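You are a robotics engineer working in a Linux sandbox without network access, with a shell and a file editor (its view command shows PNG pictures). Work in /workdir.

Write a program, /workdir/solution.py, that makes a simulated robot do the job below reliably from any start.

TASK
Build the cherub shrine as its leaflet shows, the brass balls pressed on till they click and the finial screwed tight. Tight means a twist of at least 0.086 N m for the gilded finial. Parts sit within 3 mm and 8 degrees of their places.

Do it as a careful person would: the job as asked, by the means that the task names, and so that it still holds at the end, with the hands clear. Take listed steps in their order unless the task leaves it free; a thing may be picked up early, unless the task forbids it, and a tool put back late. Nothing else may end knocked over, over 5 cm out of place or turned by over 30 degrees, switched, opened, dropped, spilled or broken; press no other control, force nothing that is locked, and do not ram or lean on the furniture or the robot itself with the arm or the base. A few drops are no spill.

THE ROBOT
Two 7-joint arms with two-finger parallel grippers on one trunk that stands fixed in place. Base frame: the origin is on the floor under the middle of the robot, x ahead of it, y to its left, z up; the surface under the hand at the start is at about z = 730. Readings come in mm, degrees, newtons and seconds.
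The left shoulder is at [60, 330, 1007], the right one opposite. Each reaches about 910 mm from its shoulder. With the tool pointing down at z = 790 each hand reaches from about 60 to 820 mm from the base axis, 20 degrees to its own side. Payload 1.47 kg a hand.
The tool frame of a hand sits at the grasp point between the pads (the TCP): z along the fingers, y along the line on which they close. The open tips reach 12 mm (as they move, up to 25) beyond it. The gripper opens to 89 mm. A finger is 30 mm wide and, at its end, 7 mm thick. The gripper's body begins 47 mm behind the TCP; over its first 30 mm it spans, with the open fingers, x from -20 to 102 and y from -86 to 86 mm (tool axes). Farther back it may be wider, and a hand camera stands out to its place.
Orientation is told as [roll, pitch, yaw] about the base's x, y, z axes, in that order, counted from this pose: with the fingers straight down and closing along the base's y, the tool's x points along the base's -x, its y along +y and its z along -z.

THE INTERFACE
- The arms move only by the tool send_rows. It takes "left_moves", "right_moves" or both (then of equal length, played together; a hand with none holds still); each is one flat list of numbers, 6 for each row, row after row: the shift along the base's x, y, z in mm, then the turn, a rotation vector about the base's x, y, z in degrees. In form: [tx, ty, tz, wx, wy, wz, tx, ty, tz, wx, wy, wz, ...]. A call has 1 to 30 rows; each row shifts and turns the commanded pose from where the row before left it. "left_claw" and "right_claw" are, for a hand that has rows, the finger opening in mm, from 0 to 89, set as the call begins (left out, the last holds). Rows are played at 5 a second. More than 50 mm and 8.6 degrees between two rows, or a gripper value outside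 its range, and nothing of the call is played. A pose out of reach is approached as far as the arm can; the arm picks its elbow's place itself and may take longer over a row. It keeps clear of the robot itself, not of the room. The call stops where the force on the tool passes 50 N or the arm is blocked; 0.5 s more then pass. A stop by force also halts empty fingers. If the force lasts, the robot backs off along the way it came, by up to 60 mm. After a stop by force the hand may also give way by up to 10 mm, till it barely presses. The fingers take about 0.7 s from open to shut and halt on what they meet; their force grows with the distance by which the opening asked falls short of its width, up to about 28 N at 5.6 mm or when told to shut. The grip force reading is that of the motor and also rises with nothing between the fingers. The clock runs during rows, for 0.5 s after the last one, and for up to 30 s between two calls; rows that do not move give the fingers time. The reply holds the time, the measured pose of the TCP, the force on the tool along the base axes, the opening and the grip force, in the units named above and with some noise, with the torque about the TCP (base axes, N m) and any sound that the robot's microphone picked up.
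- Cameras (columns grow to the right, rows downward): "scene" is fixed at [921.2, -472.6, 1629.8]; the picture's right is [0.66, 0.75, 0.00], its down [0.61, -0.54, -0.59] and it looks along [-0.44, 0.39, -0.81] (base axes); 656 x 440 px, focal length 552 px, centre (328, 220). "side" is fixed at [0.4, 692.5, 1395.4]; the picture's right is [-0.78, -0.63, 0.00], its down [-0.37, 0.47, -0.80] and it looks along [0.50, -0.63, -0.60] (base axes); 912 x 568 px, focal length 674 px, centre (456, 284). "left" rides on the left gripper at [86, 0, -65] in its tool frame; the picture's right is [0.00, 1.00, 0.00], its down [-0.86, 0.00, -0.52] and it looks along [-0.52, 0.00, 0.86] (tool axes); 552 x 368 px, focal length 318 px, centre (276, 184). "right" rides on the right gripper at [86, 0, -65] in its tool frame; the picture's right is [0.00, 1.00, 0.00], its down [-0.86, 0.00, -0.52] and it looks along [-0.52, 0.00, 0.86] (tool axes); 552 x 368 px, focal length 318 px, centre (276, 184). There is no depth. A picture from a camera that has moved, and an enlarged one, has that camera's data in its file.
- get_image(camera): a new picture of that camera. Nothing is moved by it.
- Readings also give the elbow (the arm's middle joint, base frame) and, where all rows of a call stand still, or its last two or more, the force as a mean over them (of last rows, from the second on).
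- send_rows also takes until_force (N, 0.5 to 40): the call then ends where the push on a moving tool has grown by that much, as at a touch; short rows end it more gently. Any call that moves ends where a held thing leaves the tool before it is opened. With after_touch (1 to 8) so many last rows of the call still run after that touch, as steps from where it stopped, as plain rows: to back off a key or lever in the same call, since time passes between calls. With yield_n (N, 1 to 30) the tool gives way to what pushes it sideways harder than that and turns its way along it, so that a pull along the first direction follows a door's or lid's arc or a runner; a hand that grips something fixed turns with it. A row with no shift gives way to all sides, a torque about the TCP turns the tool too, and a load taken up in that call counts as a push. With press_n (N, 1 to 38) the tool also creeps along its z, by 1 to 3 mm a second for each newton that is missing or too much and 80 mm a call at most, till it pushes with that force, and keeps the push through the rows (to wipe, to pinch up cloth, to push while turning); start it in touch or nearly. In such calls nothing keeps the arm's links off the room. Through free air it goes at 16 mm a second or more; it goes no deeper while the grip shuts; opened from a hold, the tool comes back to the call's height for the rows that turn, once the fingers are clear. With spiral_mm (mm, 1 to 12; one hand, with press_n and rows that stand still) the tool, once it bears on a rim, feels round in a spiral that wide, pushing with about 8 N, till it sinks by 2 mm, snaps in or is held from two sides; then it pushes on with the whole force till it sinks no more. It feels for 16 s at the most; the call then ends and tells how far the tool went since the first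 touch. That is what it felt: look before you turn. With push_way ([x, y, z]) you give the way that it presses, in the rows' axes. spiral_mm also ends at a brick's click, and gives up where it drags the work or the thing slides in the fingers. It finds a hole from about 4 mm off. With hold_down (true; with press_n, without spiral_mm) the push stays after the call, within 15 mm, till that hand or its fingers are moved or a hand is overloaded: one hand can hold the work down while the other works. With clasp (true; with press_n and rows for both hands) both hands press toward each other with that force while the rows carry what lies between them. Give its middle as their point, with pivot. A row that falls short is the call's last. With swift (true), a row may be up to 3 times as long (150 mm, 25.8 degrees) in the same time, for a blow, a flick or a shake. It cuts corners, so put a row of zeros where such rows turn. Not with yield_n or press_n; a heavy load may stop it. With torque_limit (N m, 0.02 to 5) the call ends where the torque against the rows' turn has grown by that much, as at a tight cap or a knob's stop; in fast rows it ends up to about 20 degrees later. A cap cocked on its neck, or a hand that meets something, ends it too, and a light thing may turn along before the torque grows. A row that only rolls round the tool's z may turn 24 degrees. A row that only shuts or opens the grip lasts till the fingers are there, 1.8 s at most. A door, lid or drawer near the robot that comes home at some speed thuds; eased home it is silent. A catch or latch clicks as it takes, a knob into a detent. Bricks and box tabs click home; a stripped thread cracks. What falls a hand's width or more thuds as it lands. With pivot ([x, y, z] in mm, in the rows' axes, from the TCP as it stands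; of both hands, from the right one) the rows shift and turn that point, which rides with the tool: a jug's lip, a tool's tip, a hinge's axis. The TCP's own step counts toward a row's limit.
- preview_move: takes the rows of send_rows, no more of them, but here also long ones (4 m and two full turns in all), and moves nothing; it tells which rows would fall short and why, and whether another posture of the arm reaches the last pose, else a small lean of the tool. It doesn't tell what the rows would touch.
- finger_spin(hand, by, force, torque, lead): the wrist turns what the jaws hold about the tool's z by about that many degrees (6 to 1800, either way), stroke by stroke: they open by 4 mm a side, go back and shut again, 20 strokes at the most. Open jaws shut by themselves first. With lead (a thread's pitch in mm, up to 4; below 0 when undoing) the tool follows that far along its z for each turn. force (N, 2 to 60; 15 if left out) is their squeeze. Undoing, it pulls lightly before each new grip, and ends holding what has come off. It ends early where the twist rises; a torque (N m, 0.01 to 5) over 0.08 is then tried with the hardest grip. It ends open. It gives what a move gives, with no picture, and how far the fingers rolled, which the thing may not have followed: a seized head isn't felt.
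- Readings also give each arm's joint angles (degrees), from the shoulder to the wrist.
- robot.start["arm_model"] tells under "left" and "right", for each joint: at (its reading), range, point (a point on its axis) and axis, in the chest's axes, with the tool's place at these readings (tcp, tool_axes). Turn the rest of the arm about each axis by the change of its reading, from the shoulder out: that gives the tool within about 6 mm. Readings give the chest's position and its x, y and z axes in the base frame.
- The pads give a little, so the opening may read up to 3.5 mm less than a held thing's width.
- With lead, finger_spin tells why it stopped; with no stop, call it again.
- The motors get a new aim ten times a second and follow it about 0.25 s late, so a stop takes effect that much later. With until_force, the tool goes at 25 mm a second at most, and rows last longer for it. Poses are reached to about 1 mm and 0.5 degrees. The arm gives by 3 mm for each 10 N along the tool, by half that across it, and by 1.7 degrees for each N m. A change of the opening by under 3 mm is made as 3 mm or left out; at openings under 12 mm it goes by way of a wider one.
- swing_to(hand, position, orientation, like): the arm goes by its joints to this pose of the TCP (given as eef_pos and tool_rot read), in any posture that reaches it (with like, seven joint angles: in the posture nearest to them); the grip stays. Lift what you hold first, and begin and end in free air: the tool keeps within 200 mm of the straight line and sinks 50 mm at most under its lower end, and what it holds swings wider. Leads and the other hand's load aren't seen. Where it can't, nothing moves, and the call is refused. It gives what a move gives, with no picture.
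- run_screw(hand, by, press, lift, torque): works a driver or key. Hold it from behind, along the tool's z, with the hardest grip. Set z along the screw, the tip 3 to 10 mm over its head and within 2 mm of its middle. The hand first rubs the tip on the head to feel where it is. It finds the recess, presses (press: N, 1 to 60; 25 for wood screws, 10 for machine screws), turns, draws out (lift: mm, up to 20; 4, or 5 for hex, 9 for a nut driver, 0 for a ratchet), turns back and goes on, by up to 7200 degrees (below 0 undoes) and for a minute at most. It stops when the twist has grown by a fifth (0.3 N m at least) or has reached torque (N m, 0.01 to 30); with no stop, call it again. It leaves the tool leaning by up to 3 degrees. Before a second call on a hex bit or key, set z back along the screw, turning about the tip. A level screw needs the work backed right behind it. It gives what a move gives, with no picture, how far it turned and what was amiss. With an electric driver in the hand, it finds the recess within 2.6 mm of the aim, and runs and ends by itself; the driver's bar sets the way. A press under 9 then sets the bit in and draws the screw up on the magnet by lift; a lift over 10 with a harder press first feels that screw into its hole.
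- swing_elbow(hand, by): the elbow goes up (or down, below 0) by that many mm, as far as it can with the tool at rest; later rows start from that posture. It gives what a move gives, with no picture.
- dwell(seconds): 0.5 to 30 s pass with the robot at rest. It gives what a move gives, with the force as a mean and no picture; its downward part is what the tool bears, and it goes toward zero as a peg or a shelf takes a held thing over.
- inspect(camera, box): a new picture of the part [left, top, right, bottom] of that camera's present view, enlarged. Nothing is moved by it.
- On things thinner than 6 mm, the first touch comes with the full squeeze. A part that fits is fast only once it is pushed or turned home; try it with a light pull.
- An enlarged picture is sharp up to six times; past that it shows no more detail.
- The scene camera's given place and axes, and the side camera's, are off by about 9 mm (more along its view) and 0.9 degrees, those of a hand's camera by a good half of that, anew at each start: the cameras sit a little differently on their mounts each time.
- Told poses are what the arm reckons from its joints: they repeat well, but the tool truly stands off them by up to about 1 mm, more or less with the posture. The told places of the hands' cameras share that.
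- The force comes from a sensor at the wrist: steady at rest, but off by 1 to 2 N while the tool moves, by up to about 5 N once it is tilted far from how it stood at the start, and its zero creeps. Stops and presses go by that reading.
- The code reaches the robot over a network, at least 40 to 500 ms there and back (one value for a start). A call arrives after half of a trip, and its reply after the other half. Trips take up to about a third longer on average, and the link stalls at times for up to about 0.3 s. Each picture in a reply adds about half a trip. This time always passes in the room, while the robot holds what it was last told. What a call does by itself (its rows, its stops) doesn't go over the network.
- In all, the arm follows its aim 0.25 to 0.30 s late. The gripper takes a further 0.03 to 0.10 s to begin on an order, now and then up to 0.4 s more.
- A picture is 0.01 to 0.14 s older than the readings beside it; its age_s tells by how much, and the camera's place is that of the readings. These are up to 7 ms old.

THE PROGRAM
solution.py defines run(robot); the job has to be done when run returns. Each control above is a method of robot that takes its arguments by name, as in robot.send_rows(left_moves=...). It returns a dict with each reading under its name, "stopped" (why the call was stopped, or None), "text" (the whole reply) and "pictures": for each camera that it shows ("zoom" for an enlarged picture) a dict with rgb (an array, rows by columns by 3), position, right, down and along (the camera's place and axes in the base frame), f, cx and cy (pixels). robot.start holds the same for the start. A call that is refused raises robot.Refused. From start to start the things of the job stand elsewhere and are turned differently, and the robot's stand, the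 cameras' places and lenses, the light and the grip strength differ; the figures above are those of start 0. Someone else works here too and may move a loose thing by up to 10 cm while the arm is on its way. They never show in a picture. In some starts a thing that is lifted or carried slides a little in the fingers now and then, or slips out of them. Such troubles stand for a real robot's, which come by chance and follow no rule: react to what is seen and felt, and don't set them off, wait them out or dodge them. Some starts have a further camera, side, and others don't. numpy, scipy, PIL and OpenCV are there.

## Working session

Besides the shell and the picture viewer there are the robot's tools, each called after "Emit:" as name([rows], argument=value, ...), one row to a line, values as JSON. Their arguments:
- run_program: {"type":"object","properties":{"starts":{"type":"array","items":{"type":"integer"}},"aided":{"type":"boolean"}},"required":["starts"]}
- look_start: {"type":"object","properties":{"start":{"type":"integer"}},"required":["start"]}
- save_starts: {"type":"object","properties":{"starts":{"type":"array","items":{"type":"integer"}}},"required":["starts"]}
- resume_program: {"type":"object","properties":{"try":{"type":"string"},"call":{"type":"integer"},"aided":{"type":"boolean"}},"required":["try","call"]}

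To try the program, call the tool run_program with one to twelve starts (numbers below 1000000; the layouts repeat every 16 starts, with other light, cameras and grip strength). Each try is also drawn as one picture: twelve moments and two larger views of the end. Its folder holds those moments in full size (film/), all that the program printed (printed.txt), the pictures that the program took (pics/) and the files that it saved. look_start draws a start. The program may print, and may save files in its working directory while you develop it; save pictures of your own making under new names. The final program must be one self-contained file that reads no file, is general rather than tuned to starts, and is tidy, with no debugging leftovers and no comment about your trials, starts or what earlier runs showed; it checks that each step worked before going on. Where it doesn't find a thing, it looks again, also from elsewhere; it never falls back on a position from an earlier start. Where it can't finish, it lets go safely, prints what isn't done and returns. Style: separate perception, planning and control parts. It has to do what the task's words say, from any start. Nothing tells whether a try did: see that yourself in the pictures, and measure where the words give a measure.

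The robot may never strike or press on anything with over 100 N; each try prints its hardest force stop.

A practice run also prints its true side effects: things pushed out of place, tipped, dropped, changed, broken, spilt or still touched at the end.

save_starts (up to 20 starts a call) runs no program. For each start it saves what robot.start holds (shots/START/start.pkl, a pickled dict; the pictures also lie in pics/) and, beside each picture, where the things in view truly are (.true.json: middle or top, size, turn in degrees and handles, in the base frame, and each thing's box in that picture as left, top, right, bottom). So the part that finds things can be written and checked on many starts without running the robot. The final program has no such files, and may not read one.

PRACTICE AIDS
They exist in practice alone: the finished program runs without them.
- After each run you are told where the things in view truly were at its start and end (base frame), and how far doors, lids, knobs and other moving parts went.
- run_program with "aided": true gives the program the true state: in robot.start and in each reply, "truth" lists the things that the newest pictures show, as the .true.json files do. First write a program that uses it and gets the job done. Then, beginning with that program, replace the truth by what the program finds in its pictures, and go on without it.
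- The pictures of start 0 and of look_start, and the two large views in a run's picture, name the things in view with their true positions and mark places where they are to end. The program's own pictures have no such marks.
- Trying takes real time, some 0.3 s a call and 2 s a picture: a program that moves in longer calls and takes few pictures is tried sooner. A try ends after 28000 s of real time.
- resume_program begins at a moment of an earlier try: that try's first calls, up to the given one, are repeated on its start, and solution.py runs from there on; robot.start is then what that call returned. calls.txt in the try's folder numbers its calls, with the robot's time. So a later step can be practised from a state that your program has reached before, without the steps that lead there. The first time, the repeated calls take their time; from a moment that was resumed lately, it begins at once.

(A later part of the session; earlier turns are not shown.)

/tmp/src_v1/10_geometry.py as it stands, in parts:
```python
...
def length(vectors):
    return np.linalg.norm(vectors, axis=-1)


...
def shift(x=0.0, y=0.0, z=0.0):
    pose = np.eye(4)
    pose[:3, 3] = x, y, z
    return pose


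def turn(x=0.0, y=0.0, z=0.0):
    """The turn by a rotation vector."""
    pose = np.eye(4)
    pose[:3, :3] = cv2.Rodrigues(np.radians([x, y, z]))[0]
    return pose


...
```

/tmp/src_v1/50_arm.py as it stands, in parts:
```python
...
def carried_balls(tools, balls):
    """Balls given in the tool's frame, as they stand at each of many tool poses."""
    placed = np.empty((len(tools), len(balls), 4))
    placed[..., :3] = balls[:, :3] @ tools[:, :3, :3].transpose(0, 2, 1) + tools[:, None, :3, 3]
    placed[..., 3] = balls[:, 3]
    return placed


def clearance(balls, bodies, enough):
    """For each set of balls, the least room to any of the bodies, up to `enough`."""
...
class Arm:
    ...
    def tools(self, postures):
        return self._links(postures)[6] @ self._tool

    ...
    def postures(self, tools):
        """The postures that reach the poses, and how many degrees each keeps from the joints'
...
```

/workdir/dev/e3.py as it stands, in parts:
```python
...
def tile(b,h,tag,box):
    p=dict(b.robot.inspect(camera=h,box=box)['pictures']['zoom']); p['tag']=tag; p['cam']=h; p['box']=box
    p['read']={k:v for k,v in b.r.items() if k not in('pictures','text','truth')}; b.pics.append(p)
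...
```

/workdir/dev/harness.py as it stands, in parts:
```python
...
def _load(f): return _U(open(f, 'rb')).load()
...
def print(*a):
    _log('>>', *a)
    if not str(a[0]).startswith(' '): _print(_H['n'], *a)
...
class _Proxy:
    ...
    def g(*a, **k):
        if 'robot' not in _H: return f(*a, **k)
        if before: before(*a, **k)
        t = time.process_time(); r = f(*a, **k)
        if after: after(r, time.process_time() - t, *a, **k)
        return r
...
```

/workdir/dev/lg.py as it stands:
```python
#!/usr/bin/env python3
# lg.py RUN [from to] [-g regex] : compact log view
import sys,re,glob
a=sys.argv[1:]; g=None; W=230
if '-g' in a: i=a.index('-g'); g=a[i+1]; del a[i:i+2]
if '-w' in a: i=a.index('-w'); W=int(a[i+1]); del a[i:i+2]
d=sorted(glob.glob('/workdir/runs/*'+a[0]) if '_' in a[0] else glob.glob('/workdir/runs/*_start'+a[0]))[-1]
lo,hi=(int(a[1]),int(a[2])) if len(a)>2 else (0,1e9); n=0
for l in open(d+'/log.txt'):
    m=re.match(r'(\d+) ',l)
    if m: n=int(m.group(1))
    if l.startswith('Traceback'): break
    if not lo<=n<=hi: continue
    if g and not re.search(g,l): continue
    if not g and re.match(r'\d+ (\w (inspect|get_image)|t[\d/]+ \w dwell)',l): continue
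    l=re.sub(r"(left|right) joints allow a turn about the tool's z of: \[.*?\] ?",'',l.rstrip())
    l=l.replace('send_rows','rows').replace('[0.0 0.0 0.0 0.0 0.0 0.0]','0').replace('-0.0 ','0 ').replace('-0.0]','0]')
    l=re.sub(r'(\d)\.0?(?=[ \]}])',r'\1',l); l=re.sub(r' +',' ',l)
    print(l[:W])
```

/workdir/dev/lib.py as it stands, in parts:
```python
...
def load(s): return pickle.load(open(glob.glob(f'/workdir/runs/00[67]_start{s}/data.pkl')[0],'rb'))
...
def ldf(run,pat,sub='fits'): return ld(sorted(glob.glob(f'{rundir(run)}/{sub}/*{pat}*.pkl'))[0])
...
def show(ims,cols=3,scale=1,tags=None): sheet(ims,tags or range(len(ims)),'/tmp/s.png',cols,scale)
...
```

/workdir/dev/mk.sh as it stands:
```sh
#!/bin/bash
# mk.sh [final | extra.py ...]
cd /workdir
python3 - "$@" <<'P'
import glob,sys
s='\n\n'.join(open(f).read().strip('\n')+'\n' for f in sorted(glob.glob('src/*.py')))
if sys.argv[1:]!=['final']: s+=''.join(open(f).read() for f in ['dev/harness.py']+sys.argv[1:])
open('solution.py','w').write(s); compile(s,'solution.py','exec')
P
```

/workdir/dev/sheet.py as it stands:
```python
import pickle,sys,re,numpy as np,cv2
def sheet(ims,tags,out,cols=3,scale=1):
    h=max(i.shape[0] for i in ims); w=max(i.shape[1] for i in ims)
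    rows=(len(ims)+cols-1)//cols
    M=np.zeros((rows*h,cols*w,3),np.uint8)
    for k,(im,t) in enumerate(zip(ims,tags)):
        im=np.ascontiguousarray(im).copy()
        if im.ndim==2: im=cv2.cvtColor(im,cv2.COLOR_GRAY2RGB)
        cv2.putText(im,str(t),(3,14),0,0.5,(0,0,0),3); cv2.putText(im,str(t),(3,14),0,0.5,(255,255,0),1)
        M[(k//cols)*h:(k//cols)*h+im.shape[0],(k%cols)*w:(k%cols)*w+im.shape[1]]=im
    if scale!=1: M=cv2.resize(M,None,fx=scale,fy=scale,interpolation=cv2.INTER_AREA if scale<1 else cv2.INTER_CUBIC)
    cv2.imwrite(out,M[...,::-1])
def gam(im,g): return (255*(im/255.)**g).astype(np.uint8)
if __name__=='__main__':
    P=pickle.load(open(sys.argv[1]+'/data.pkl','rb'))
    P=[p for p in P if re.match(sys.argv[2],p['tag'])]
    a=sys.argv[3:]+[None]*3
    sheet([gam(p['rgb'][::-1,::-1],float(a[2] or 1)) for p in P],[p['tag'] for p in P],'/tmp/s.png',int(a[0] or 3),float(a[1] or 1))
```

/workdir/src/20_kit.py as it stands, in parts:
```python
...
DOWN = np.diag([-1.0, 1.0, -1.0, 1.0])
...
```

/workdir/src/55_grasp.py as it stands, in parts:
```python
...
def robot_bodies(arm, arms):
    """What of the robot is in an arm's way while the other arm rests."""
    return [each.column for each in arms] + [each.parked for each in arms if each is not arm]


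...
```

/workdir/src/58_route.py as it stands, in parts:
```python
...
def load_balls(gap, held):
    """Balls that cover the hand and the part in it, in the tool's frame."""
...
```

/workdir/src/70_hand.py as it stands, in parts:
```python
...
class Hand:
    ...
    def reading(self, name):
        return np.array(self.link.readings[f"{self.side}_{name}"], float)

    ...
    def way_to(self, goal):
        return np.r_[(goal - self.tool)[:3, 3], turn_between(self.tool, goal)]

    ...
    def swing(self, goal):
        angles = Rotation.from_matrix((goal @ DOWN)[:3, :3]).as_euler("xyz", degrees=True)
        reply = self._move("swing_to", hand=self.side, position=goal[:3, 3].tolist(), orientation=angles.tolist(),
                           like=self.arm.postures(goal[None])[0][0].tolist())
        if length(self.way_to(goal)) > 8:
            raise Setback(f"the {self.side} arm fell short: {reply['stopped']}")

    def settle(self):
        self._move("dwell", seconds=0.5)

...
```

```bash
cd /workdir; cat src/30_fit.py; python3 dev/lg.py 010_start0 140 175
```

```text
# ---------------------------------------------------------------------------
# Perception: fitting a shape's edges to pictures
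# ---------------------------------------------------------------------------

OPPONENT = np.array([[0.33, 0.34, 0.33], [0.7, -0.7, 0.0], [0.4, 0.4, -0.8]], np.float32)


class View:
    """A picture with its camera.

    `doubt` is how far the camera may stand off its pose, and `cast` is the hue in which
    it shows the board.
    """

    def __init__(self, picture, pose, hiders=(), doubt=0.3, cast=(0, 0)):
        self.pose, self.hiders, self.doubt, self.cast = pose, list(hiders), doubt, cast
        self.focal = picture["f"]
        self.centre = np.array([picture["cx"], picture["cy"]]) - 0.5
        self.rgb = np.ascontiguousarray(picture["rgb"])

    @property
    def eye(self):
        return self.pose[:3, 3]

    def from_tool(self, mount, hiders=()):
        """The same picture, told in the frame of the tool that carries the camera."""
        view = copy.copy(self)
        view.pose, view.hiders, view.doubt = mount, list(hiders), 0
        return view

    def project(self, points):
        local = (points - self.eye) @ self.pose[:3, :3]
        return self.centre + self.focal * local[..., :2] / np.maximum(local[..., 2:], 1e-3)

    def contains(self, points, border=3):
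        pixels = self.project(points)
        return ((pixels > border) & (pixels < np.array(self.rgb.shape[1::-1]) - 1 - border)).all(-1)

    def pixel_size(self, point):
        return max((point - self.eye) @ self.pose[:3, 2], 60) / self.focal

    def on_level(self, pixels, z):
        """Where the rays through pixels meet a level plane."""
        rays = (pixels - self.centre) / self.focal @ self.pose[:3, :2].T + self.pose[:3, 2]
        return self.eye + rays * (z - self.eye[2]) / np.minimum(rays[..., 2:], -1e-3)

    def visible(self, points, bodies=()):
        seen = self.contains(points)
        for body in (*bodies, *self.hiders):
            if seen.any():
                seen[seen] = ~body.hides(points[seen], self.eye)
        return seen


@lru_cache(maxsize=24)
def slopes_of(view, blur):
    """A view's colour gradients at one scale, and the gradient that counts as a faint edge."""
    smooth = cv2.GaussianBlur(cv2.transform(view.rgb.astype(np.float32), OPPONENT), (0, 0), blur)
    across, down = (cv2.Sobel(smooth, -1, *order, scale=blur / 3) for order in ((1, 0), (0, 1)))
    grain = np.percentile(length(across[::7, ::7]), 35)
    return across, down, 2 * grain + 0.02 * smooth[..., 0] + 0.4


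class Trace:
    """A body's visible edges in one view, and the picture's edges beside them."""

    def __init__(self, body, view, hiders=(), count=300):
        self.view = view
        eye = transform(inverse(body.pose), view.eye)
        inside = view.contains(transform(body.pose, body.shape.contour(eye, 200)[0])).mean()
        points, ways, normals, self.spacing = body.shape.contour(eye, int(count / max(inside, 0.1)))
        lifted = transform(body.pose, points + 0.35 * normals)
        seen = view.visible(lifted, [body, *hiders])
        self.points, self.ways = points[seen], ways[seen]
        self.pixel = view.pixel_size(lifted[seen].mean(0) if seen.any() else body.middle)

    def search(self, pose, spread):
        """Finds the edges of the picture to both sides of each point."""
        view = self.view
        self.spread = max(spread, 0.9 * self.pixel)
        self.origins = transform(pose, self.points)
        ways = self.ways @ pose[:3, :3].T
        self.sides = unit(np.cross(ways, self.origins - view.eye))
        pixels = view.project(self.origins)
        along = unit(view.project(self.origins + ways) - pixels).astype(np.float32)[:, None, None]
        step = max(self.spread / 6, 0.7 * self.pixel)
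        half = int(3 * self.spread / step) + 2
        offsets = np.arange(-half, half + 1) * step
        places = pixels[:, None] + (view.project(self.origins + self.sides) - pixels)[:, None] * offsets[:, None]
        blur = 1.0 if step < 1.6 * self.pixel else 2.5
        across, down, faint = (interpolate(image, places) for image in slopes_of(view, blur))
        crossing = length(across * along[..., 1] - down * along[..., 0])
        skew = length(across * along[..., 0] + down * along[..., 1])
        before, here, after = crossing[:, :-2], crossing[:, 1:-1], crossing[:, 2:]
        peak = (here > before) & (here >= after)
        power = np.maximum(here ** 2 - 6 * skew[:, 1:-1] ** 2, 0) * peak
        self.quality = power / (here ** 2 + faint[:, 1:-1] ** 2)
        self.pull = self.quality * np.sqrt(np.minimum(here / faint[:, 1:-1], 9))
        self.offsets = offsets[1:-1] + peak * step * (after - before) / (4 * here - 2 * (before + after) + 1e-6)

    def _nearness(self, pose):
        gone = ((transform(pose, self.points) - self.origins) * self.sides).sum(1)
        gaps = self.offsets - gone[:, None]
        return gaps, np.exp(-0.5 * (gaps / self.spread) ** 2)

    def misses(self, pose):
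        """For each point: the way to its likely edge, and the trust in that."""
        gaps, nearness = self._nearness(pose)
        weights = nearness * self.pull
        total = weights.sum(1)
        return (weights * gaps).sum(1) / (total + 1e-9), total / (total + 0.4)

    def support(self, pose):
        """For each point: how well the picture has an edge there, from 0 to 1."""
        return (self._nearness(pose)[1] * self.quality).max(1, initial=0)


@dataclass
class Fit:
    """A fitted pose, the share of its edges that the pictures bear out, and their length."""

    pose: np.ndarray
    support: float
    extent: float

    @property
    def evidence(self):
        return (self.support - 0.35) * self.extent


def fit(body, views, slack, reach, hiders=(), pivot=None, count=300):
    """Moves a body till its edges lie on those in the views.

    `slack` is how far it is expected to be off: three shifts and three turns about its
    middle or a `pivot`. Edges are sought from about `reach` away.
    """
    frame = shift(*(body.middle if pivot is None else pivot))
    spreads = np.geomspace(max(reach, 0.3), 0.25, 2 + int(np.log2(max(reach, 0.3) / 0.25)))
    doubts = np.r_[slack, np.repeat([view.doubt for view in views], 3)]
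    prior = 1 / np.maximum(doubts, 1e-4) ** 2
    state, pose, traces = np.zeros(len(prior)), body.pose, []
    for stage, spread in enumerate(spreads):
        if stage in (0, len(spreads) - 2):
            traces = [Trace(Body(body.shape, pose), view, hiders, count) for view in views]
        drifts = state[6:].reshape(-1, 3)
        for trace, drift in zip(traces, drifts):
            trace.search(shift(*drift) @ pose, spread)
        for _ in range(3):
            normal, pull = np.diag(prior), -prior * state
            for index, (trace, drift) in enumerate(zip(traces, drifts)):
                misses, trust = trace.misses(shift(*drift) @ pose)
                levers = np.radians(np.cross(trace.origins - frame[:3, 3], trace.sides))
                rows = np.c_[trace.sides, levers, trace.sides]
                weighted = rows.T * trust / (2 * trace.spread ** 2)
                own = np.r_[:6, 6 + 3 * index:9 + 3 * index]
                normal[np.ix_(own, own)] += weighted @ rows
                pull[own] += weighted @ misses
            state += np.linalg.solve(normal, pull)
            pose = frame @ shift(*state[:3]) @ turn(*state[3:6]) @ inverse(frame) @ body.pose
    extent = sum(len(trace.points) * trace.spacing for trace in traces)
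    borne = sum(trace.support(shift(*drift) @ pose).sum() * trace.spacing
                for trace, drift in zip(traces, state[6:].reshape(-1, 3)))
    return Fit(pose, borne / (extent + 2), extent)


def firmness(body, view, hiders, point):
    """How well a view fixes a standing body's place near a point: the length of edge for the worst direction."""
    trace = Trace(body, view, hiders, 200)
    points = transform(body.pose, trace.points)
    sides = unit(np.cross(trace.ways @ body.pose[:3, :3].T, points - view.eye))
    rows = np.c_[sides[:, :2], np.cross(points - point, sides)[:, 2] / 30]
    return np.linalg.eigvalsh(rows.T @ rows)[0] * trace.spacing
 TRUE turned leg [480 42 835] 46 0 14
 FIT 0141_029_fit_held_leg sup 0.72 ext 78 moved [ 0.09 0.02 0 -0.08 -0.02 -0 ]
 FIT 0141_030_follow_host_plinth sup 0.80 ext 1324 moved [-0.11 0.32 0 0 -0 -0 ]
CK 141 insert leg
142 t229/369 l rows {moves: 1x[-0.4 -0.1 -5.8 0 0.3 0]} -> [479.2 41.5 844.8] [0.1 -0.1 90] F[0.3 -0.3 0.1] g20.8
143 t236/382 l rows {until_force: 7 moves: 27x[0 0 -54.5 0 0 0]} -> [479.3 41.2 792.4] [0 -0.1 90] F[-1.2 1.1 4.3] g20.8
>> peck leg 0 [-0.28 0.28 -0.65 0.14 -0.3 -0 ]
144 t237/387 l rows {moves: 1x[-0.2 0.2 1.1 0 0 0]} -> [479.4 41.2 792.4] [0.1 -0.1 90] F[-0.6 0.6 2.7] g20.8
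145 t239/392 l rows {moves: 2x0 claw: 32} -> [478.3 40.7 791.8] [0.1 -0.1 90] F[0.3 0.2 -0.1] g31.9
146 t242/395 l rows {moves: 6x[0.1 -0.1 70 0 0 0]} -> [478.8 41.2 861.8] [0 -0.1 90] F[-0.1 -0.1 0.2] g31.9
 TRUE turned leg [479 42 777] 46 0 15
 FIT 0147_031_check_seat_leg sup 0.74 ext 175 moved [ 0.15 -0.08 0 -0 0 0.03]
 FIT 0147_032_check_seat_leg sup 0.74 ext 193 moved [ 0.1 -0.32 0.66 0.01 0.22 0.06]
CK 147 do leg
MOVE right leg [287, 326, 741] up0 s0.43 -> [360 137 756] cost 37.8 w 21 lean 15 55.0
148 t250/408 l swing_to -> [284.8 425.4 1130.1] [0 0.3 179.9] F[0.2 0.2 0.5] g31.9
149 t252/411 r swing_to -> [375 -191.5 1069.9] [7 5 175.5] F[0.1 -0.1 0.2] g14.9
150 t255/413 r swing_to -> [241 261.1 916.5] [0.2 15.1 174.9] F[-0.2 -0.2 0.2] g14.9
151 t258/415 r swing_to -> [260.4 328.6 826.7] [0.2 15.1 174.9] F[-0.3 -0.3 0.3] g14.9
153 t261/417 r rows {moves: 2x0 claw: 32} -> [260.4 328.6 826.7] [0.2 15.1 174.9] F[0.1 -0.2 -0.1] g31.9
 FIT 0154_033_pick_leg sup 0.80 ext 176 moved [-0.87 -0.52 -0.06 -0.05 0.4 -0.08]
 FIT 0154_034_pick_leg sup 0.72 ext 175 moved [-0.02 0 -0.07 -0.16 0.54 0.04]
155 t263/419 r rows {moves: 2x[4.9 -1 -19.5 0.2 0.4 -0.2]} -> [265.3 327 806.6] [-0.1 14.7 174.3] F[0 -0.1 0.2] g31.9
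156 t266/422 r rows {until_force: 6 moves: 13x[12.6 -0.6 -47.8 -0.1 0 0.3]} -> [277.9 326.6 759.6] [-0.1 14.7 174.8] F[0 -0.2 0.3] g31.9
157 t268/424 r rows {moves: 2x0 claw: 0} -> [277.7 326.7 759.5] [-0.1 14.7 174.8] F[-0.1 0 0.1] g20.5
158 t270/427 r rows {moves: 7x[0 0 44 0 0 0]} -> [278 326.5 803.6] [-0.1 14.6 174.8] F[0 0 -0.7] g20.5
159 swing_to {'position': [306.8, 163.3, 809.3], 'orientation': [38.6, -2.5, -98.3]} REFUSED it found no way there; nothing moved
>> Step 4: swing_to was refused: it found no way there; nothing moved.
CK 159 do leg
160 swing_to {'position': [306.8, 163.3, 809.3], 'orientation': [38.6, -2.5, -98.3]} REFUSED it found no way there; nothing moved
>> Step 4: swing_to was refused: it found no way there; nothing moved.
CK 160 do leg
161 swing_to {'position': [306.8, 163.3, 809.3], 'orientation': [38.6, -2.5, -98.3]} REFUSED it found no way there; nothing moved
>> Step 4: swing_to was refused: it found no way there; nothing moved.
CK 161 do leg
162 swing_to {'position': [306.8, 163.3, 809.3], 'orientation': [38.6, -2.5, -98.3]} REFUSED it found no way there; nothing moved
>> Step 4: swing_to was refused: it found no way there; nothing moved.
CK 162 do leg
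163 swing_to {'position': [306.8, 163.3, 809.3], 'orientation': [38.6, -2.5, -98.3]} REFUSED it found no way there; nothing moved
>> Step 4: swing_to was refused: it found no way there; nothing moved.
CK 163 do leg
164 swing_to {'position': [306.8, 163.3, 809.3], 'orientation': [38.6, -2.5, -98.3]} REFUSED it found no way there; nothing moved
>> Step 4: swing_to was refused: it found no way there; nothing moved.
CK 164 do leg
165 swing_to {'position': [306.8, 163.3, 809.3], 'orientation': [38.6, -2.5, -98.3]} REFUSED it found no way there; nothing moved
>> Step 4: swing_to was refused: it found no way there; nothing moved.
CK 165 do leg
166 swing_to {'position': [306.8, 163.3, 809.3], 'orientation': [38.6, -2.5, -98.3]} REFUSED it found no way there; nothing moved
>> Step 4: swing_to was refused: it found no way there; nothing moved.
CK 166 do leg
167 swing_to {'position': [306.8, 163.3, 809.3], 'orientation': [38.6, -2.5, -98.3]} REFUSED it found no way there; nothing moved
>> Step 4: swing_to was refused: it found no way there; nothing moved.
CK 167 do leg
168 swing_to {'position': [306.8, 163.3, 809.3], 'orientation': [38.6, -2.5, -98.3]} REFUSED it found no way there; nothing moved
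>> Step 4: swing_to was refused: it found no way there; nothing moved.
CK 168 do leg
169 swing_to {'position': [306.8, 163.3, 809.3], 'orientation': [38.6, -2.5, -98.3]} REFUSED it found no way there; nothing moved
>> Step 4: swing_to was refused: it found no way there; nothing moved.
```

```bash
cd /workdir; python3 dev/lg.py 010_start8 400 445
```

```text
400 t625/1473 l rows {moves: 1x[1.2 0.1 0.2 0 -0.2 -0.2]} -> [505.5 173.7 945.5] [0 3.5 90.3] F[0.3 0.2 0.4] g6.0
401 t626/1475 l rows {moves: 1x[-0.7 0.2 -0.1 0 -0.2 -0.2]} -> [504.8 174.1 945.1] [-0.4 3.9 89.8] F[0 0.1 0.3] g6.0
402 t630/1492 l rows {until_force: 3 moves: 15x[0 0 -18.2 0 0 0]} -> [505.3 174.2 929] [-0.3 3.8 89.8] F[0.3 -0.3 1.1] g6 T[0.03 0.06 0.01] stopped in row 15 (left hand): TOUCH
>> peck wing 0 [-0.46 -0.28 -0.63 0.26 0.15 0.29]
403 t631/1497 l rows {moves: 2x0 claw: 16.6} -> [505.3 174.3 929] [-0.3 3.8 89.8] F[0.5 0.1 0.5] g16.8
404 t633/1499 l rows {moves: 6x[-0.4 4.6 69.8 0 0 0]} -> [504.1 178.7 999.1] [-0.4 3.9 89.8] F[0.5 -0.1 0.5] g16.8
 TRUE resin wing [506 187 913] 90 4 8
 FIT 0405_137_check_seat_wing sup 0.80 ext 194 moved [ 0.68 0.17 0 -0 0 -0.13]
 FIT 0405_138_check_seat_wing sup 0.81 ext 196 moved [ 0.61 -0.53 2.53 -0.65 0.19 0.03]
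CK 405 do cog
MOVE left cog [508, 236, 748] up1 s0.40 -> [501 101 925] cost 12 w 16 lean 15 15.0
406 t636/1504 l swing_to -> [426.3 261.3 1001.2] [0.3 14.8 135] F[0.2 -0.2 0.7] g16.8
407 t638/1505 l swing_to -> [495.1 247.8 841.1] [0.2 14.9 135.1] F[-0.1 0 0.8] g16.8
409 t642/1509 l rows {moves: 2x0 claw: 27} -> [495.2 248.1 841.3] [0.1 14.9 135.1] F[0.2 0 0.8] g26.9
 FIT 0410_139_pick_cog sup 0.66 ext 428 moved [-0.01 0.01 -0.02 0 0 -0.08]
 FIT 0410_140_pick_cog sup 0.23 ext 457 moved [ 1.74 -1.66 -0.96 -0 -0 -0.34]
411 t643/1511 l rows {moves: 2x[3.5 -2.9 -19.6 0 -0.1 -0.1]} -> [499 245.9 821.3] [0.1 14.9 135] F[0.2 0 0.8] g26.9
412 t646/1515 l rows {until_force: 6 moves: 13x[8.9 -9.9 -47.9 0 -0.1 0]} -> [507.3 236.4 773.5] [-0.2 15.2 135] F[0.4 0.1 1] g26.9
413 t648/1522 l rows {moves: 2x0 claw: 0} -> [507 236.2 773.5] [-0.2 15.2 135] F[0.2 0 1.2] g16.0
414 t650/1527 l rows {moves: 7x[0 0 44 0 0 0]} -> [507.5 236 817.2] [-0.2 15.2 135] F[0.2 0.1 0.3] g16.0
CK 414 seat cog
>> Step 14: the left arm has no clear way.
415 t653/1534 l rows {moves: 5x[0 0 30 0 0 0]} -> [507.6 236.2 848.2] [-0.2 15.2 135] F[0.2 -0.3 0.5] g16.0
CK 415 do cog
CK 415 seat cog
416 t655/1540 l swing_to -> [350.3 269.7 887.9] [-0.3 15.3 135] F[0.5 0.1 0.4] g16.0
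417 t659/1548 l swing_to -> [501.2 100.9 1004.8] [-0.2 14.9 -120.1] F[0 -0.1 0.5] g16.0
 TRUE halo cog [502 102 980] -61 0 2
 FIT 0419_141_follow_host_plinth sup 0.75 ext 1612 moved [-0.65 0.06 0 -0 0 0.04]
 FIT 0419_142_follow_host_plinth sup 0.75 ext 1612 moved [-0.72 0.08 0 -0 0 0.03]
 FIT 0420_143_fit_held_cog sup 0.53 ext 156 moved [-0.14 0.02 -0.06 -0.25 -0.54 0.64]
 FIT 0420_144_fit_held_cog sup 0.54 ext 155 moved [-0.13 0.04 -0.07 -0.3 -0.61 0.68]
 FIT 0421_145_follow_host_case sup 0.62 ext 886 moved [ 0.88 -0.06 0 0 0 -0.16]
 FIT 0421_146_follow_host_case sup 0.62 ext 884 moved [ 0.93 -0.06 0 0 0 -0.16]
422 t663/1557 l rows {moves: 3x[-0.3 -0.8 -20.8 0.5 -0.4 0.1]} -> [500.5 99.9 984.2] [0 15.4 -120.2] F[0.3 0.2 0.2] g16.0
 TRUE halo cog [501 101 959] -61 1 3
 FIT 0424_147_fit_held_cog sup 0.54 ext 152 moved [-0.03 0.01 -0 -0.18 0.02 0.33]
 FIT 0424_148_follow_host_case sup 0.56 ext 1129 moved [ 0.07 -0.2 0 0 0 0.32]
CK 424 insert cog
425 t666/1562 l rows {moves: 2x[0.4 0.2 -6.7 0.2 0.1 0.1]} -> [501.6 100.7 977.7] [0.1 15.9 -119.6] F[-0.1 -0.2 0.3] g16.0
426 t667/1564 l rows {moves: 1x[-0.6 -0.4 0.2 -0.2 0.4 -0.4]} -> [500.6 99.8 977.7] [-0.5 15.5 -120.3] F[0.2 0.3 0.1] g16.0
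427 t668/1566 l rows {moves: 1x[0.4 0.5 0.2 -0.1 -0.3 0.2]} -> [501.2 101 977.4] [-0.1 15.3 -120.1] F[0.3 0.5 0.1] g16.0
428 t669/1568 l rows {moves: 1x[-0.2 -0.7 0.5 0.2 -0.1 0.1]} -> [500.3 100.2 978.1] [0 15.4 -120.1] F[0.4 0.2 0.5] g16.0
429 t670/1569 l rows {moves: 1x[0.7 0.1 -0.2 0.2 0.1 0.1]} -> [502 99.4 978.4] [-0.4 15.7 -119.9] F[0.3 -0.2 0] g16.0
430 t671/1571 l rows {moves: 1x[-1 0.9 -0.5 -0.3 -0.1 -0.2]} -> [500.7 101 977.8] [0.1 15.6 -119.8] F[0.5 0.5 0.3] g16.0
431 t672/1572 l rows {moves: 1x[0.3 -0.7 0.1 0.1 0.3 -0.2]} -> [500.8 100.8 977.8] [-0.4 15.7 -120.5] F[0.3 0.2 0.8] g16.0
432 t677/1585 l rows {until_force: 7 moves: 18x[0 0 -28.9 0 0 0]} -> [501.2 100.1 952.1] [-0.4 15.7 -120.4] F[-1.1 1.2 5.7] g16.0
>> peck cog 0 [-0.18 0.18 -1.65 -0.26 -0.11 0.29]
433 t678/1593 l rows {moves: 1x[-0.2 0.2 1.5 0 0 0]} -> [500.9 100.1 952.2] [-0.2 15.7 -120.4] F[0.4 0 3.4] g16.0
434 t679/1603 l rows {moves: 2x0 claw: 27} -> [500.5 100.6 951.7] [-0.1 15.6 -120.4] F[0.1 -0.1 3.3] g26.9
435 t681/1609 l rows {moves: 6x[-9.4 -16.3 67.4 0 0 0]} -> [491 83.7 1017.1] [-0.2 15.7 -120.4] F[-0.1 -0.1 0.3] g26.9
 TRUE halo cog [502 101 927] -61 0 4
 FIT 0436_149_check_seat_cog sup 0.48 ext 385 moved [-0.37 -0.26 0 -0 0 -9.33]
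 FIT 0436_150_check_seat_cog sup 0.62 ext 397 moved [-0.28 -0.03 1.42 -1.44 0.05 -9.59]
CK 436 do finial
MOVE right finial [278, 236, 755] up0 s0.50 -> [312 55 758] cost 38.1 w 25.6 lean 23 46.0
437 t687/1619 l swing_to -> [284.4 425.2 1130.2] [0 0.2 -179.8] F[0.3 0 0.6] g26.9
438 t689/1621 r swing_to -> [334.1 -227.9 1077.9] [12 9.6 177.6] F[0.5 0.1 0.6] g13.9
439 swing_to {'position': [246.6, 233.1, 835.6], 'orientation': [-0.0, 22.7, -174.6]} REFUSED it found no way there; nothing moved
>> Step 15: swing_to was refused: it found no way there; nothing moved.
CK 439 do finial
MOVE right finial [278, 236, 755] up0 s0.50 -> [312 55 758] cost 38.1 w 25.6 lean 23 46.0
440 swing_to {'position': [246.6, 233.1, 835.6], 'orientation': [-0.0, 22.7, -174.6]} REFUSED it found no way there; nothing moved
>> Step 15: swing_to was refused: it found no way there; nothing moved.
CK 440 do finial
MOVE right finial [278, 236, 755] up0 s0.50 -> [312 55 758] cost 38.1 w 25.6 lean 23 46.0
441 swing_to {'position': [246.6, 233.1, 835.6], 'orientation': [-0.0, 22.7, -174.6]} REFUSED it found no way there; nothing moved
>> Step 15: swing_to was refused: it found no way there; nothing moved.
CK 441 do finial
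MOVE right finial [278, 236, 755] up0 s0.50 -> [312 55 758] cost 38.1 w 25.6 lean 23 46.0
442 swing_to {'position': [246.6, 233.1, 835.6], 'orientation': [-0.0, 22.7, -174.6]} REFUSED it found no way there; nothing moved
>> Step 15: swing_to was refused: it found no way there; nothing moved.
CK 442 do finial
MOVE right finial [278, 236, 755] up0 s0.50 -> [312 55 758] cost 38.1 w 25.6 lean 23 46.0
443 swing_to {'position': [246.6, 233.1, 835.6], 'orientation': [-0.0, 22.7, -174.6]} REFUSED it found no way there; nothing moved
>> Step 15: swing_to was refused: it found no way there; nothing moved.
CK 443 do finial
MOVE right finial [278, 236, 755] up0 s0.50 -> [312 55 758] cost 38.1 w 25.6 lean 23 46.0
444 swing_to {'position': [246.6, 233.1, 835.6], 'orientation': [-0.0, 22.7, -174.6]} REFUSED it found no way there; nothing moved
>> Step 15: swing_to was refused: it found no way there; nothing moved.
CK 444 do finial
MOVE right finial [278, 236, 755] up0 s0.50 -> [312 55 758] cost 38.1 w 25.6 lean 23 46.0
445 swing_to {'position': [246.6, 233.1, 835.6], 'orientation': [-0.0, 22.7, -174.6]} REFUSED it found no way there; nothing moved
>> Step 15: swing_to was refused: it found no way there; nothing moved.
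CK 445 do finial
MOVE right finial [278, 236, 755] up0 s0.50 -> [312 55 758] cost 38.1 w 25.6 lean 23 46.0
```

```bash
cd /workdir; ls runs/010_start8 runs/010_start8/film; cat > /tmp/x.py <<'E'
from lib import *
for run,ck,pos,ori in (('010_start0','0159_do',[306.8, 163.3, 809.3],[38.6, -2.5, -98.3]),('010_start8','0439_do',[246.6, 233.1, 835.6],[-0.0, 22.7, -174.6])):
    b,step=ldf(run,ck,'ck')
    h=[h for h in b.hands.values() if h.side=='right'][0]
    goal=shift(*pos)@turn(z=ori[2])@turn(y=ori[1])@turn(x=ori[0])@DOWN
    q0=h.reading('joint angles'); q1,sp=h.arm.postures(goal[None]); print(q0,q1,sp)
    P=np.linspace(q0,q1[0],8); T=h.arm.tools(P); print(T[:,:3,3].round())
    for body in robot_bodies(h.arm,b.hands):
        balls=np.concatenate([carried_balls(T,load_balls(h.gap,h.held)),h.arm.balls(P)],1)
        print(clearance(balls,[body],300))
    print(h.arm.balls(P)[-1].round())
    print(h.arm.limits)
E
cd dev; python3 - < /tmp/x.py
```

```text
runs/010_start8:
calls.txt
ck
film
film.png
fits
log.txt
pics
printed.txt
solution.py

runs/010_start8/film:
00_0s.png
01_25s.png
02_59s.png
03_99s.png
04_128s.png
05_161s.png
06_235s.png
07_295s.png
08_371s.png
09_459s.png
10_630s.png
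11_717s.png
[ 75.7  53.6   0.3  65.1 -17.   60.   89.4] [[ 75.73  29.01   0.   110.18 -52.05  52.32  30.46]] [70.82]
[[277. 327. 803.]
 [286. 305. 804.]
 [293. 283. 805.]
 [298. 260. 806.]
 [303. 236. 807.]
 [306. 213. 808.]
 [307. 188. 809.]
 [307. 163. 809.]]
[45.71 49.8  56.9  53.42 52.79 56.99 63.93 71.75]
[ 79.35  84.16  88.74  93.06  97.11 100.86 104.32 107.45]
[32.56 47.28 58.48 65.47 63.01 62.33 66.22 74.54]
[[  72. -283. 1094.   85.]
 [  84. -236. 1182.   85.]
 [ 106. -148. 1237.   95.]
 [ 128.  -65. 1245.   65.]
 [ 144.   -1. 1180.   65.]
 [ 157.   50. 1120.   70.]
 [ 206.  143. 1049.   52.]
 [ 196.  105. 1095.   52.]
 [ 146.  109. 1008.   52.]
 [ 137.   71. 1054.   52.]
 [ 155.  194. 1002.   55.]
 [ 177.  190.  975.   55.]]
[[-175. -116. -175.   -3. -175.  -95. -175.]
 [ 175.  118.  175.  181.  175.  178.  175.]]
[ 32.6 -38.6   0.2 133.7 -15.2  84.3  37.6] [[ 77.74  28.38   0.   104.11 -31.45  44.81  94.45]] [76.89]
[[ 334. -228. 1078.]
 [ 364. -170. 1068.]
 [ 383. -104. 1049.]
 [ 387.  -32. 1022.]
 [ 377.   43.  987.]
 [ 349.  114.  944.]
 [ 305.  180.  893.]
 [ 246.  233.  836.]]
[300.   300.   300.   300.   300.   225.52 137.79  49.51]
[ 98.15 107.44 114.29 118.51 120.   118.7  114.66 107.98]
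[300.   300.   300.   260.25 198.08 155.07 110.58  35.84]
[[  70. -283. 1095.   85.]
 [  80. -237. 1183.   85.]
 [ 100. -149. 1240.   95.]
 [ 117.  -66. 1258.   65.]
 [ 133.    5. 1201.   65.]
 [ 145.   63. 1147.   70.]
 [ 200.  156. 1081.   52.]
 [ 191.  113. 1122.   52.]
 [ 128.  143. 1050.   52.]
 [ 118.  100. 1091.   52.]
 [ 152.  224. 1063.   55.]
 [ 165.  225. 1031.   55.]]
[[-175. -116. -175.   -3. -175.  -95. -175.]
 [ 175.  118.  175.  181.  175.  178.  175.]]
```

View /workdir/runs/010_start0/film.png

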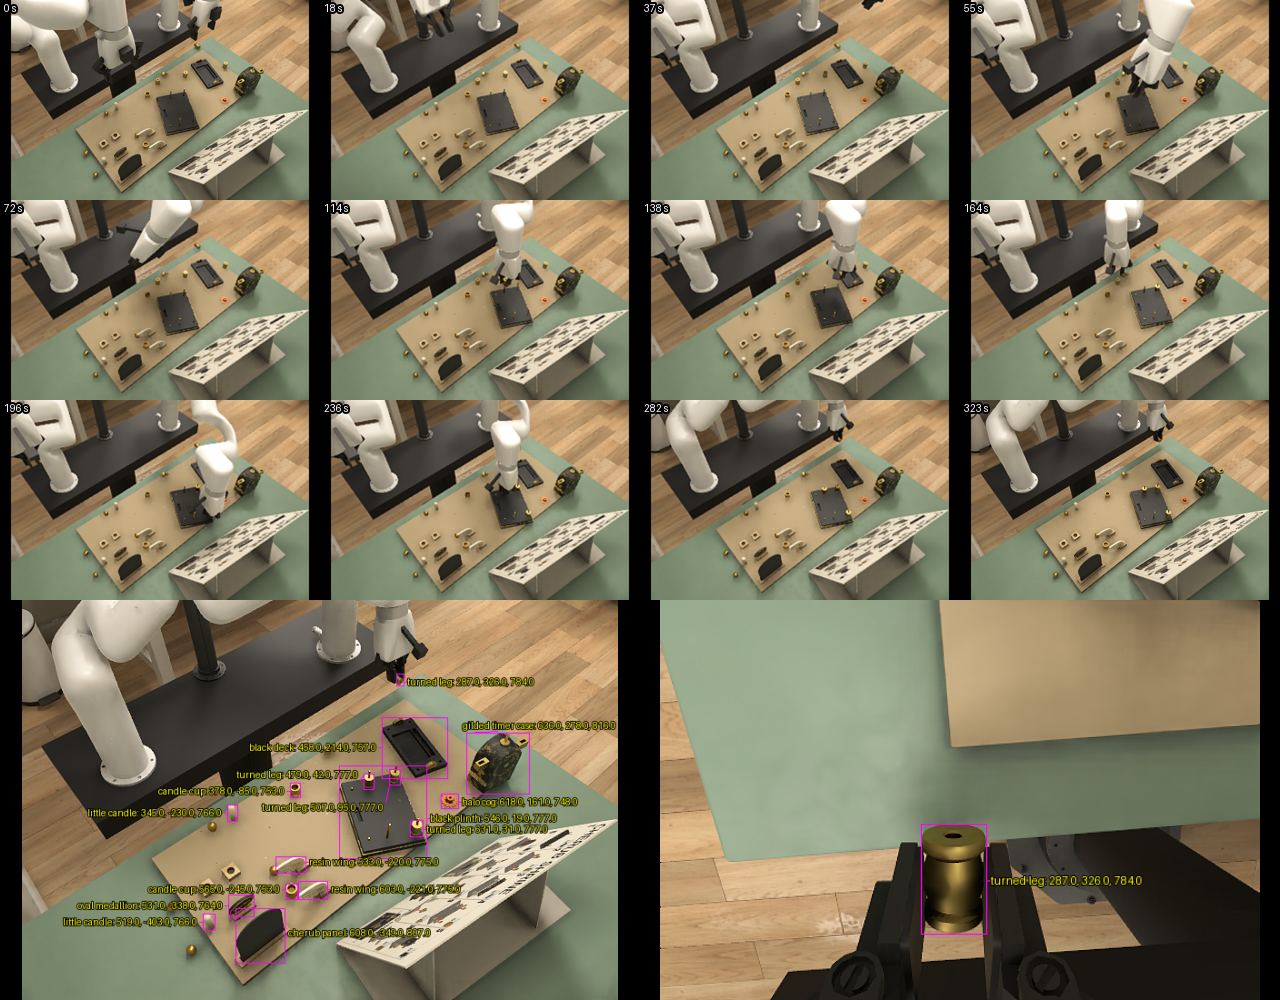

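```bash
cd /workdir; cat > /tmp/x.py <<'E'
from lib import *
ims=[]
for s in range(16):
    D=pickle.load(open(f'/workdir/shots/{s}/start.pkl','rb'))
    for c in ('scene','side'):
        if c in D['pictures']: ims.append(cv2.resize(D['pictures'][c]['rgb'],(400,260)))
show(ims[:16],4)
E
cd dev; python3 - < /tmp/x.py
```

```text
(no output)
```

View /tmp/s.png

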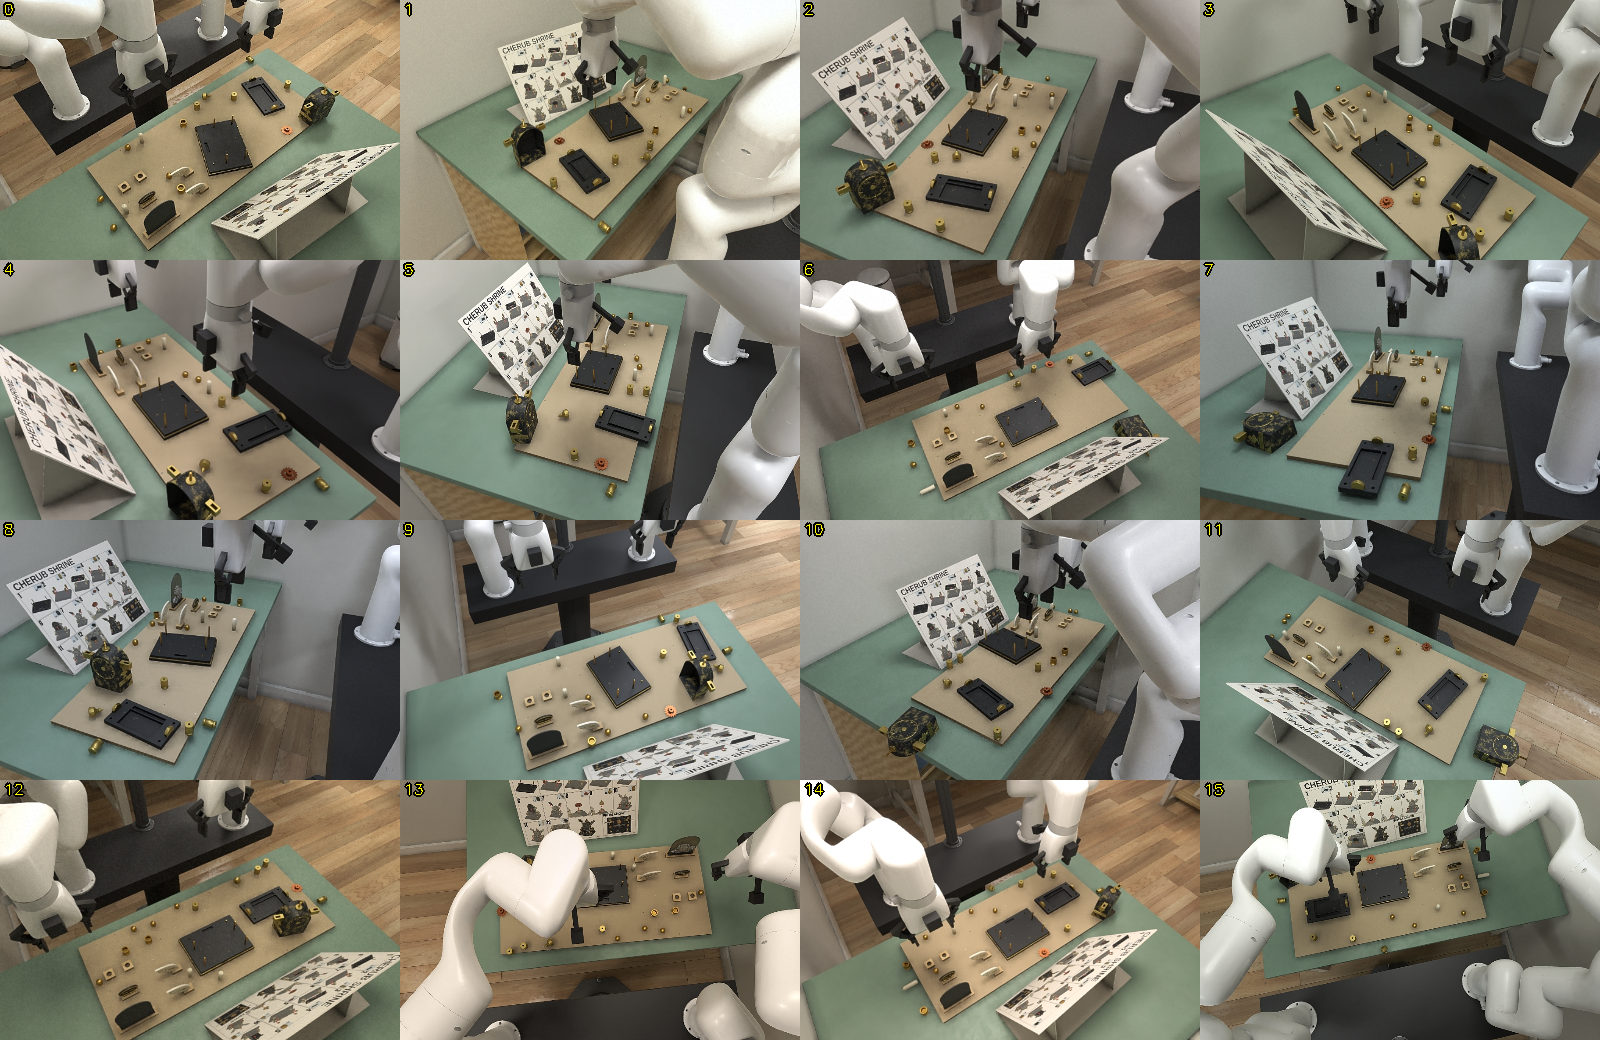

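```bash
cd /workdir; cat > dev/x1.py <<'E'

def _resume(robot):
    b, step = _load('/workdir/runs/010_start0/ck/0159_do.pkl')
    h = [h for h in b.hands.values() if h.side == 'right'][0]; L = [h for h in b.hands.values() if h.side == 'left'][0]
    h.settle()
    def pose(pos, ori): return shift(*pos) @ turn(z=ori[2]) @ turn(y=ori[1]) @ turn(x=ori[0]) @ DOWN
    goal = pose([306.8, 163.3, 809.3], [38.6, -2.5, -98.3])
    r = robot.preview_move(right_moves=np.tile(h.way_to(goal) / 20, 20).tolist()); print('PV', r['text'][:600])
    def attempt(tag, g):
        q = h.arm.postures(g[None])[0][0]
        try: h.swing(g); print(tag, 'ok', q.round(), h.reading('joint angles').round())
        except Setback as e: print(tag, 'NO', q.round(), str(e)[-50:])
    for dx in (80, 40, 20, 10, 0): attempt(f'dx{dx}', shift(dx, 0, 20) @ goal)
    for q2 in (15, 29, 45):
        for q1 in (60, 66, 70, 73, 76, 80):
            attempt(f'q{q1},{q2}', h.arm.tools(np.array([[q1, q2, 0, 110 - (q2 - 20) * 1.5, -20, 55, 30.]]))[0])
E
dev/mk.sh dev/x1.py
```

```text
(no output)
```

Emit:
resume_program(try="010_start0", call=158)

```text
start 0: the program ran to its end; ended at 303 s after 25 calls; force stops 0; side effects: shrine leg3 is still touched; picture: runs/011_start0/film.png
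truly, at the start (base frame, mm): black plinth middle [530.0, -47.0, 777.0], turned -27.0 degrees; turned leg middle [350.0, -2.0, 757.0], turned -106.0 degrees; turned leg middle [401.0, 126.0, 757.0], turned 95.0 degrees; turned leg middle [485.0, 315.0, 757.0], turned 76.0 degrees; turned leg middle [287.0, 326.0, 740.0], turned 85.0 degrees; black deck middle [458.0, 214.0, 757.0], turned 164.0 degrees; gilded timer case middle [636.0, 278.0, 816.0], turned -100.0 degrees; cherub panel middle [608.0, -349.0, 807.0], turned -91.0 degrees; resin wing middle [603.0, -221.0, 775.0], turned -91.0 degrees; candle cup middle [565.0, -245.0, 753.0], turned 52.0 degrees; little candle middle [345.0, -230.0, 766.0], turned 93.0 degrees; resin wing middle [533.0, -220.0, 775.0], turned -91.0 degrees; candle cup middle [378.0, -85.0, 753.0], turned -155.0 degrees; little candle middle [519.0, -403.0, 766.0], turned 27.0 degrees; halo cog middle [618.0, 161.0, 748.0], turned 108.0 degrees; oval medallion middle [531.0, -338.0, 764.0], turned -91.0 degrees
truly, at the end (base frame, mm): black plinth middle [546.0, 19.0, 777.0], turned -27.0 degrees; turned leg middle [631.0, 31.0, 777.0], turned -150.0 degrees; turned leg middle [507.0, 95.0, 777.0], turned 109.0 degrees; turned leg middle [479.0, 42.0, 777.0], turned 46.0 degrees; turned leg middle [291.0, 336.0, 842.0], turned 145.0 degrees; black deck middle [458.0, 214.0, 757.0], turned 164.0 degrees; gilded timer case middle [636.0, 278.0, 816.0], turned -100.0 degrees; cherub panel middle [608.0, -349.0, 807.0], turned -91.0 degrees; resin wing middle [603.0, -221.0, 775.0], turned -91.0 degrees; candle cup middle [565.0, -245.0, 753.0], turned 52.0 degrees; little candle middle [345.0, -230.0, 766.0], turned 93.0 degrees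; resin wing middle [533.0, -220.0, 775.0], turned -91.0 degrees; candle cup middle [378.0, -85.0, 753.0], turned -155.0 degrees; little candle middle [519.0, -403.0, 766.0], turned 27.0 degrees; halo cog middle [618.0, 161.0, 748.0], turned 108.0 degrees; oval medallion middle [531.0, -338.0, 764.0], turned -91.0 degrees
2 PV right hand would fall short: row 13, 14, 15, 16, 17, 18, 19, 20 (row 13: the arm would meet the other arm; short by 8.0 mm and 5.0 degrees; no clear posture reaches the last pose from here; it does with the tool turned by [2.0, 15.0, -1.0] degrees about the base axes)
3 dx80 ok [ 67.  30.   0. 105. -53.  50.  22.] [ 66.  31.   1. 105. -53.  51.  22.]
4 dx40 ok [ 72.  28.   0. 108. -52.  52.  25.] [ 69.  28.   3. 108. -53.  53.  26.]
5 dx20 ok [ 74.  27.   0. 109. -51.  53.  27.] [ 73.  28.   1. 109. -52.  53.  27.]
6 dx10 NO [ 75.  27.   0. 110. -51.  53.  28.]  was refused: it found no way there; nothing moved
7 dx0 NO [ 76.  27.   0. 110. -51.  54.  28.]  was refused: it found no way there; nothing moved
8 q60,15 ok [ 60.  15.   0. 117. -20.  55.  30.] [ 59.  15.   2. 118. -21.  55.  30.]
9 q66,15 ok [ 66.  15.   0. 117. -20.  55.  30.] [ 62.  15.   4. 117. -21.  56.  31.]
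10 q70,15 ok [ 70.  15.   0. 117. -20.  55.  30.] [ 68.  15.   2. 117. -20.  55.  30.]
11 q73,15 ok [ 73.  15.   0. 117. -20.  55.  30.] [ 70.  15.   3. 117. -21.  55.  31.]
12 q76,15 ok [ 76.  15.   0. 117. -20.  55.  30.] [ 71.  15.   5. 117. -21.  55.  31.]
13 q80,15 ok [ 80.  15.   0. 117. -20.  55.  30.] [ 80.  15.   1. 118. -20.  55.  30.]
14 q60,29 ok [ 60.  29.   0.  96. -20.  55.  30.] [ 59.  29.   1.  97. -21.  55.  30.]
15 q66,29 ok [ 66.  29.   0.  96. -20.  55.  30.] [ 65.  29.   1.  96. -21.  55.  30.]
16 q70,29 ok [ 70.  29.   0.  96. -20.  55.  30.] [ 68.  29.   3.  97. -22.  55.  31.]
17 q73,29 ok [ 73.  29.   0.  96. -20.  55.  30.] [ 72.  29.   2.  96. -21.  55.  31.]
18 q76,29 ok [ 76.  29.   0.  96. -20.  55.  30.] [ 74.  29.   3.  96. -22.  56.  31.]
19 q80,29 NO [ 80.  29.   0.  96. -20.  55.  30.]  was refused: it found no way there; nothing moved
20 q60,45 ok [ 60.  45.   0.  72. -20.  55.  30.] [ 60.  45.   0.  72. -20.  55.  30.]
21 q66,45 ok [ 66.  45.   0.  72. -20.  55.  30.] [ 65.  45.   2.  72. -22.  56.  31.]
22 q70,45 ok [ 70.  45.   0.  72. -20.  55.  30.] [ 70.  45.   0.  72. -20.  55.  30.]
23 q73,45 ok [ 73.  45.   0.  72. -20.  55.  30.] [ 72.  45.   1.  72. -21.  56.  31.]
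24 q76,45 ok [ 76.  45.   0.  72. -20.  55.  30.] [ 75.  45.   2.  72. -22.  56.  31.]
25 q80,45 NO [ 80.  45.   0.  72. -20.  55.  30.]  was refused: it found no way there; nothing moved
calls 25 robot s 302.3 real 53 cpu 1
```

```bash
cd /workdir; cat > /tmp/x.py <<'E'
from lib import *
b,step=ldf('010_start0','0159_do','ck')
h=[h for h in b.hands.values() if h.side=='right'][0]; L=[h for h in b.hands.values() if h.side=='left'][0]
print(L.reading('joint angles'),L.reading('elbow'))
Q=[(1,[73,28,1,109,-52,53,27]),(0,[75,27,0,110,-51,53,28]),(1,[80,15,1,118,-20,55,30]),(1,[74,29,3,96,-22,56,31]),(0,[80,29,0,96,-20,55,30]),(1,[75,45,2,72,-22,56,31]),(0,[80,45,0,72,-20,55,30]),(1,[75.7,53.6,.3,65.1,-17,60,89]),(0,[77.74,28.38,0,104.11,-31.45,44.81,94.45])]
for ok,q in Q:
    P=np.array([q],float); T=h.arm.tools(P)
    balls=np.concatenate([carried_balls(T,load_balls(h.gap,None)),h.arm.balls(P)],1)[0]
    out=[]
    for lat in (0,40,70):
        c=L.arm.shoulder+lat*np.array([np.sin(np.radians(23)),-np.cos(np.radians(23)),0])
        d=length(balls[:,:3]-c)-balls[:,3]; out.append((d.min().round(),balls[d.argmin()].round().tolist()))
    print(ok,q,out[0],out[1][0],out[2][0])
E
cd dev; python3 - < /tmp/x.py
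```

```text
[-22.3 -43.1  -0.3 125.9  -0.3  97.2 -22.8] [ -90.1  268.8 1256.9]
1 [73, 28, 1, 109, -52, 53, 27] (np.float64(122.0), [174.0, 195.0, 1018.0, 55.0]) 85.0 58.0
0 [75, 27, 0, 110, -51, 53, 28] (np.float64(117.0), [163.0, 193.0, 1022.0, 55.0]) 79.0 51.0
1 [80, 15, 1, 118, -20, 55, 30] (np.float64(132.0), [134.0, 164.0, 1053.0, 55.0]) 94.0 65.0
1 [74, 29, 3, 96, -22, 56, 31] (np.float64(113.0), [193.0, 251.0, 999.0, 42.0]) 83.0 65.0
0 [80, 29, 0, 96, -20, 55, 30] (np.float64(78.0), [157.0, 259.0, 1000.0, 42.0]) 46.0 28.0
1 [75, 45, 2, 72, -22, 56, 31] (np.float64(101.0), [161.0, 240.0, 1078.0, 52.0]) 72.0 54.0
0 [80, 45, 0, 72, -20, 55, 30] (np.float64(68.0), [180.0, 329.0, 1033.0, 56.0]) 46.0 30.0
1 [75.7, 53.6, 0.3, 65.1, -17, 60, 89] (np.float64(80.0), [169.0, 260.0, 1032.0, 52.0]) 50.0 34.0
0 [77.74, 28.38, 0, 104.11, -31.45, 44.81, 94.45] (np.float64(95.0), [165.0, 225.0, 1031.0, 55.0]) 60.0 36.0
```

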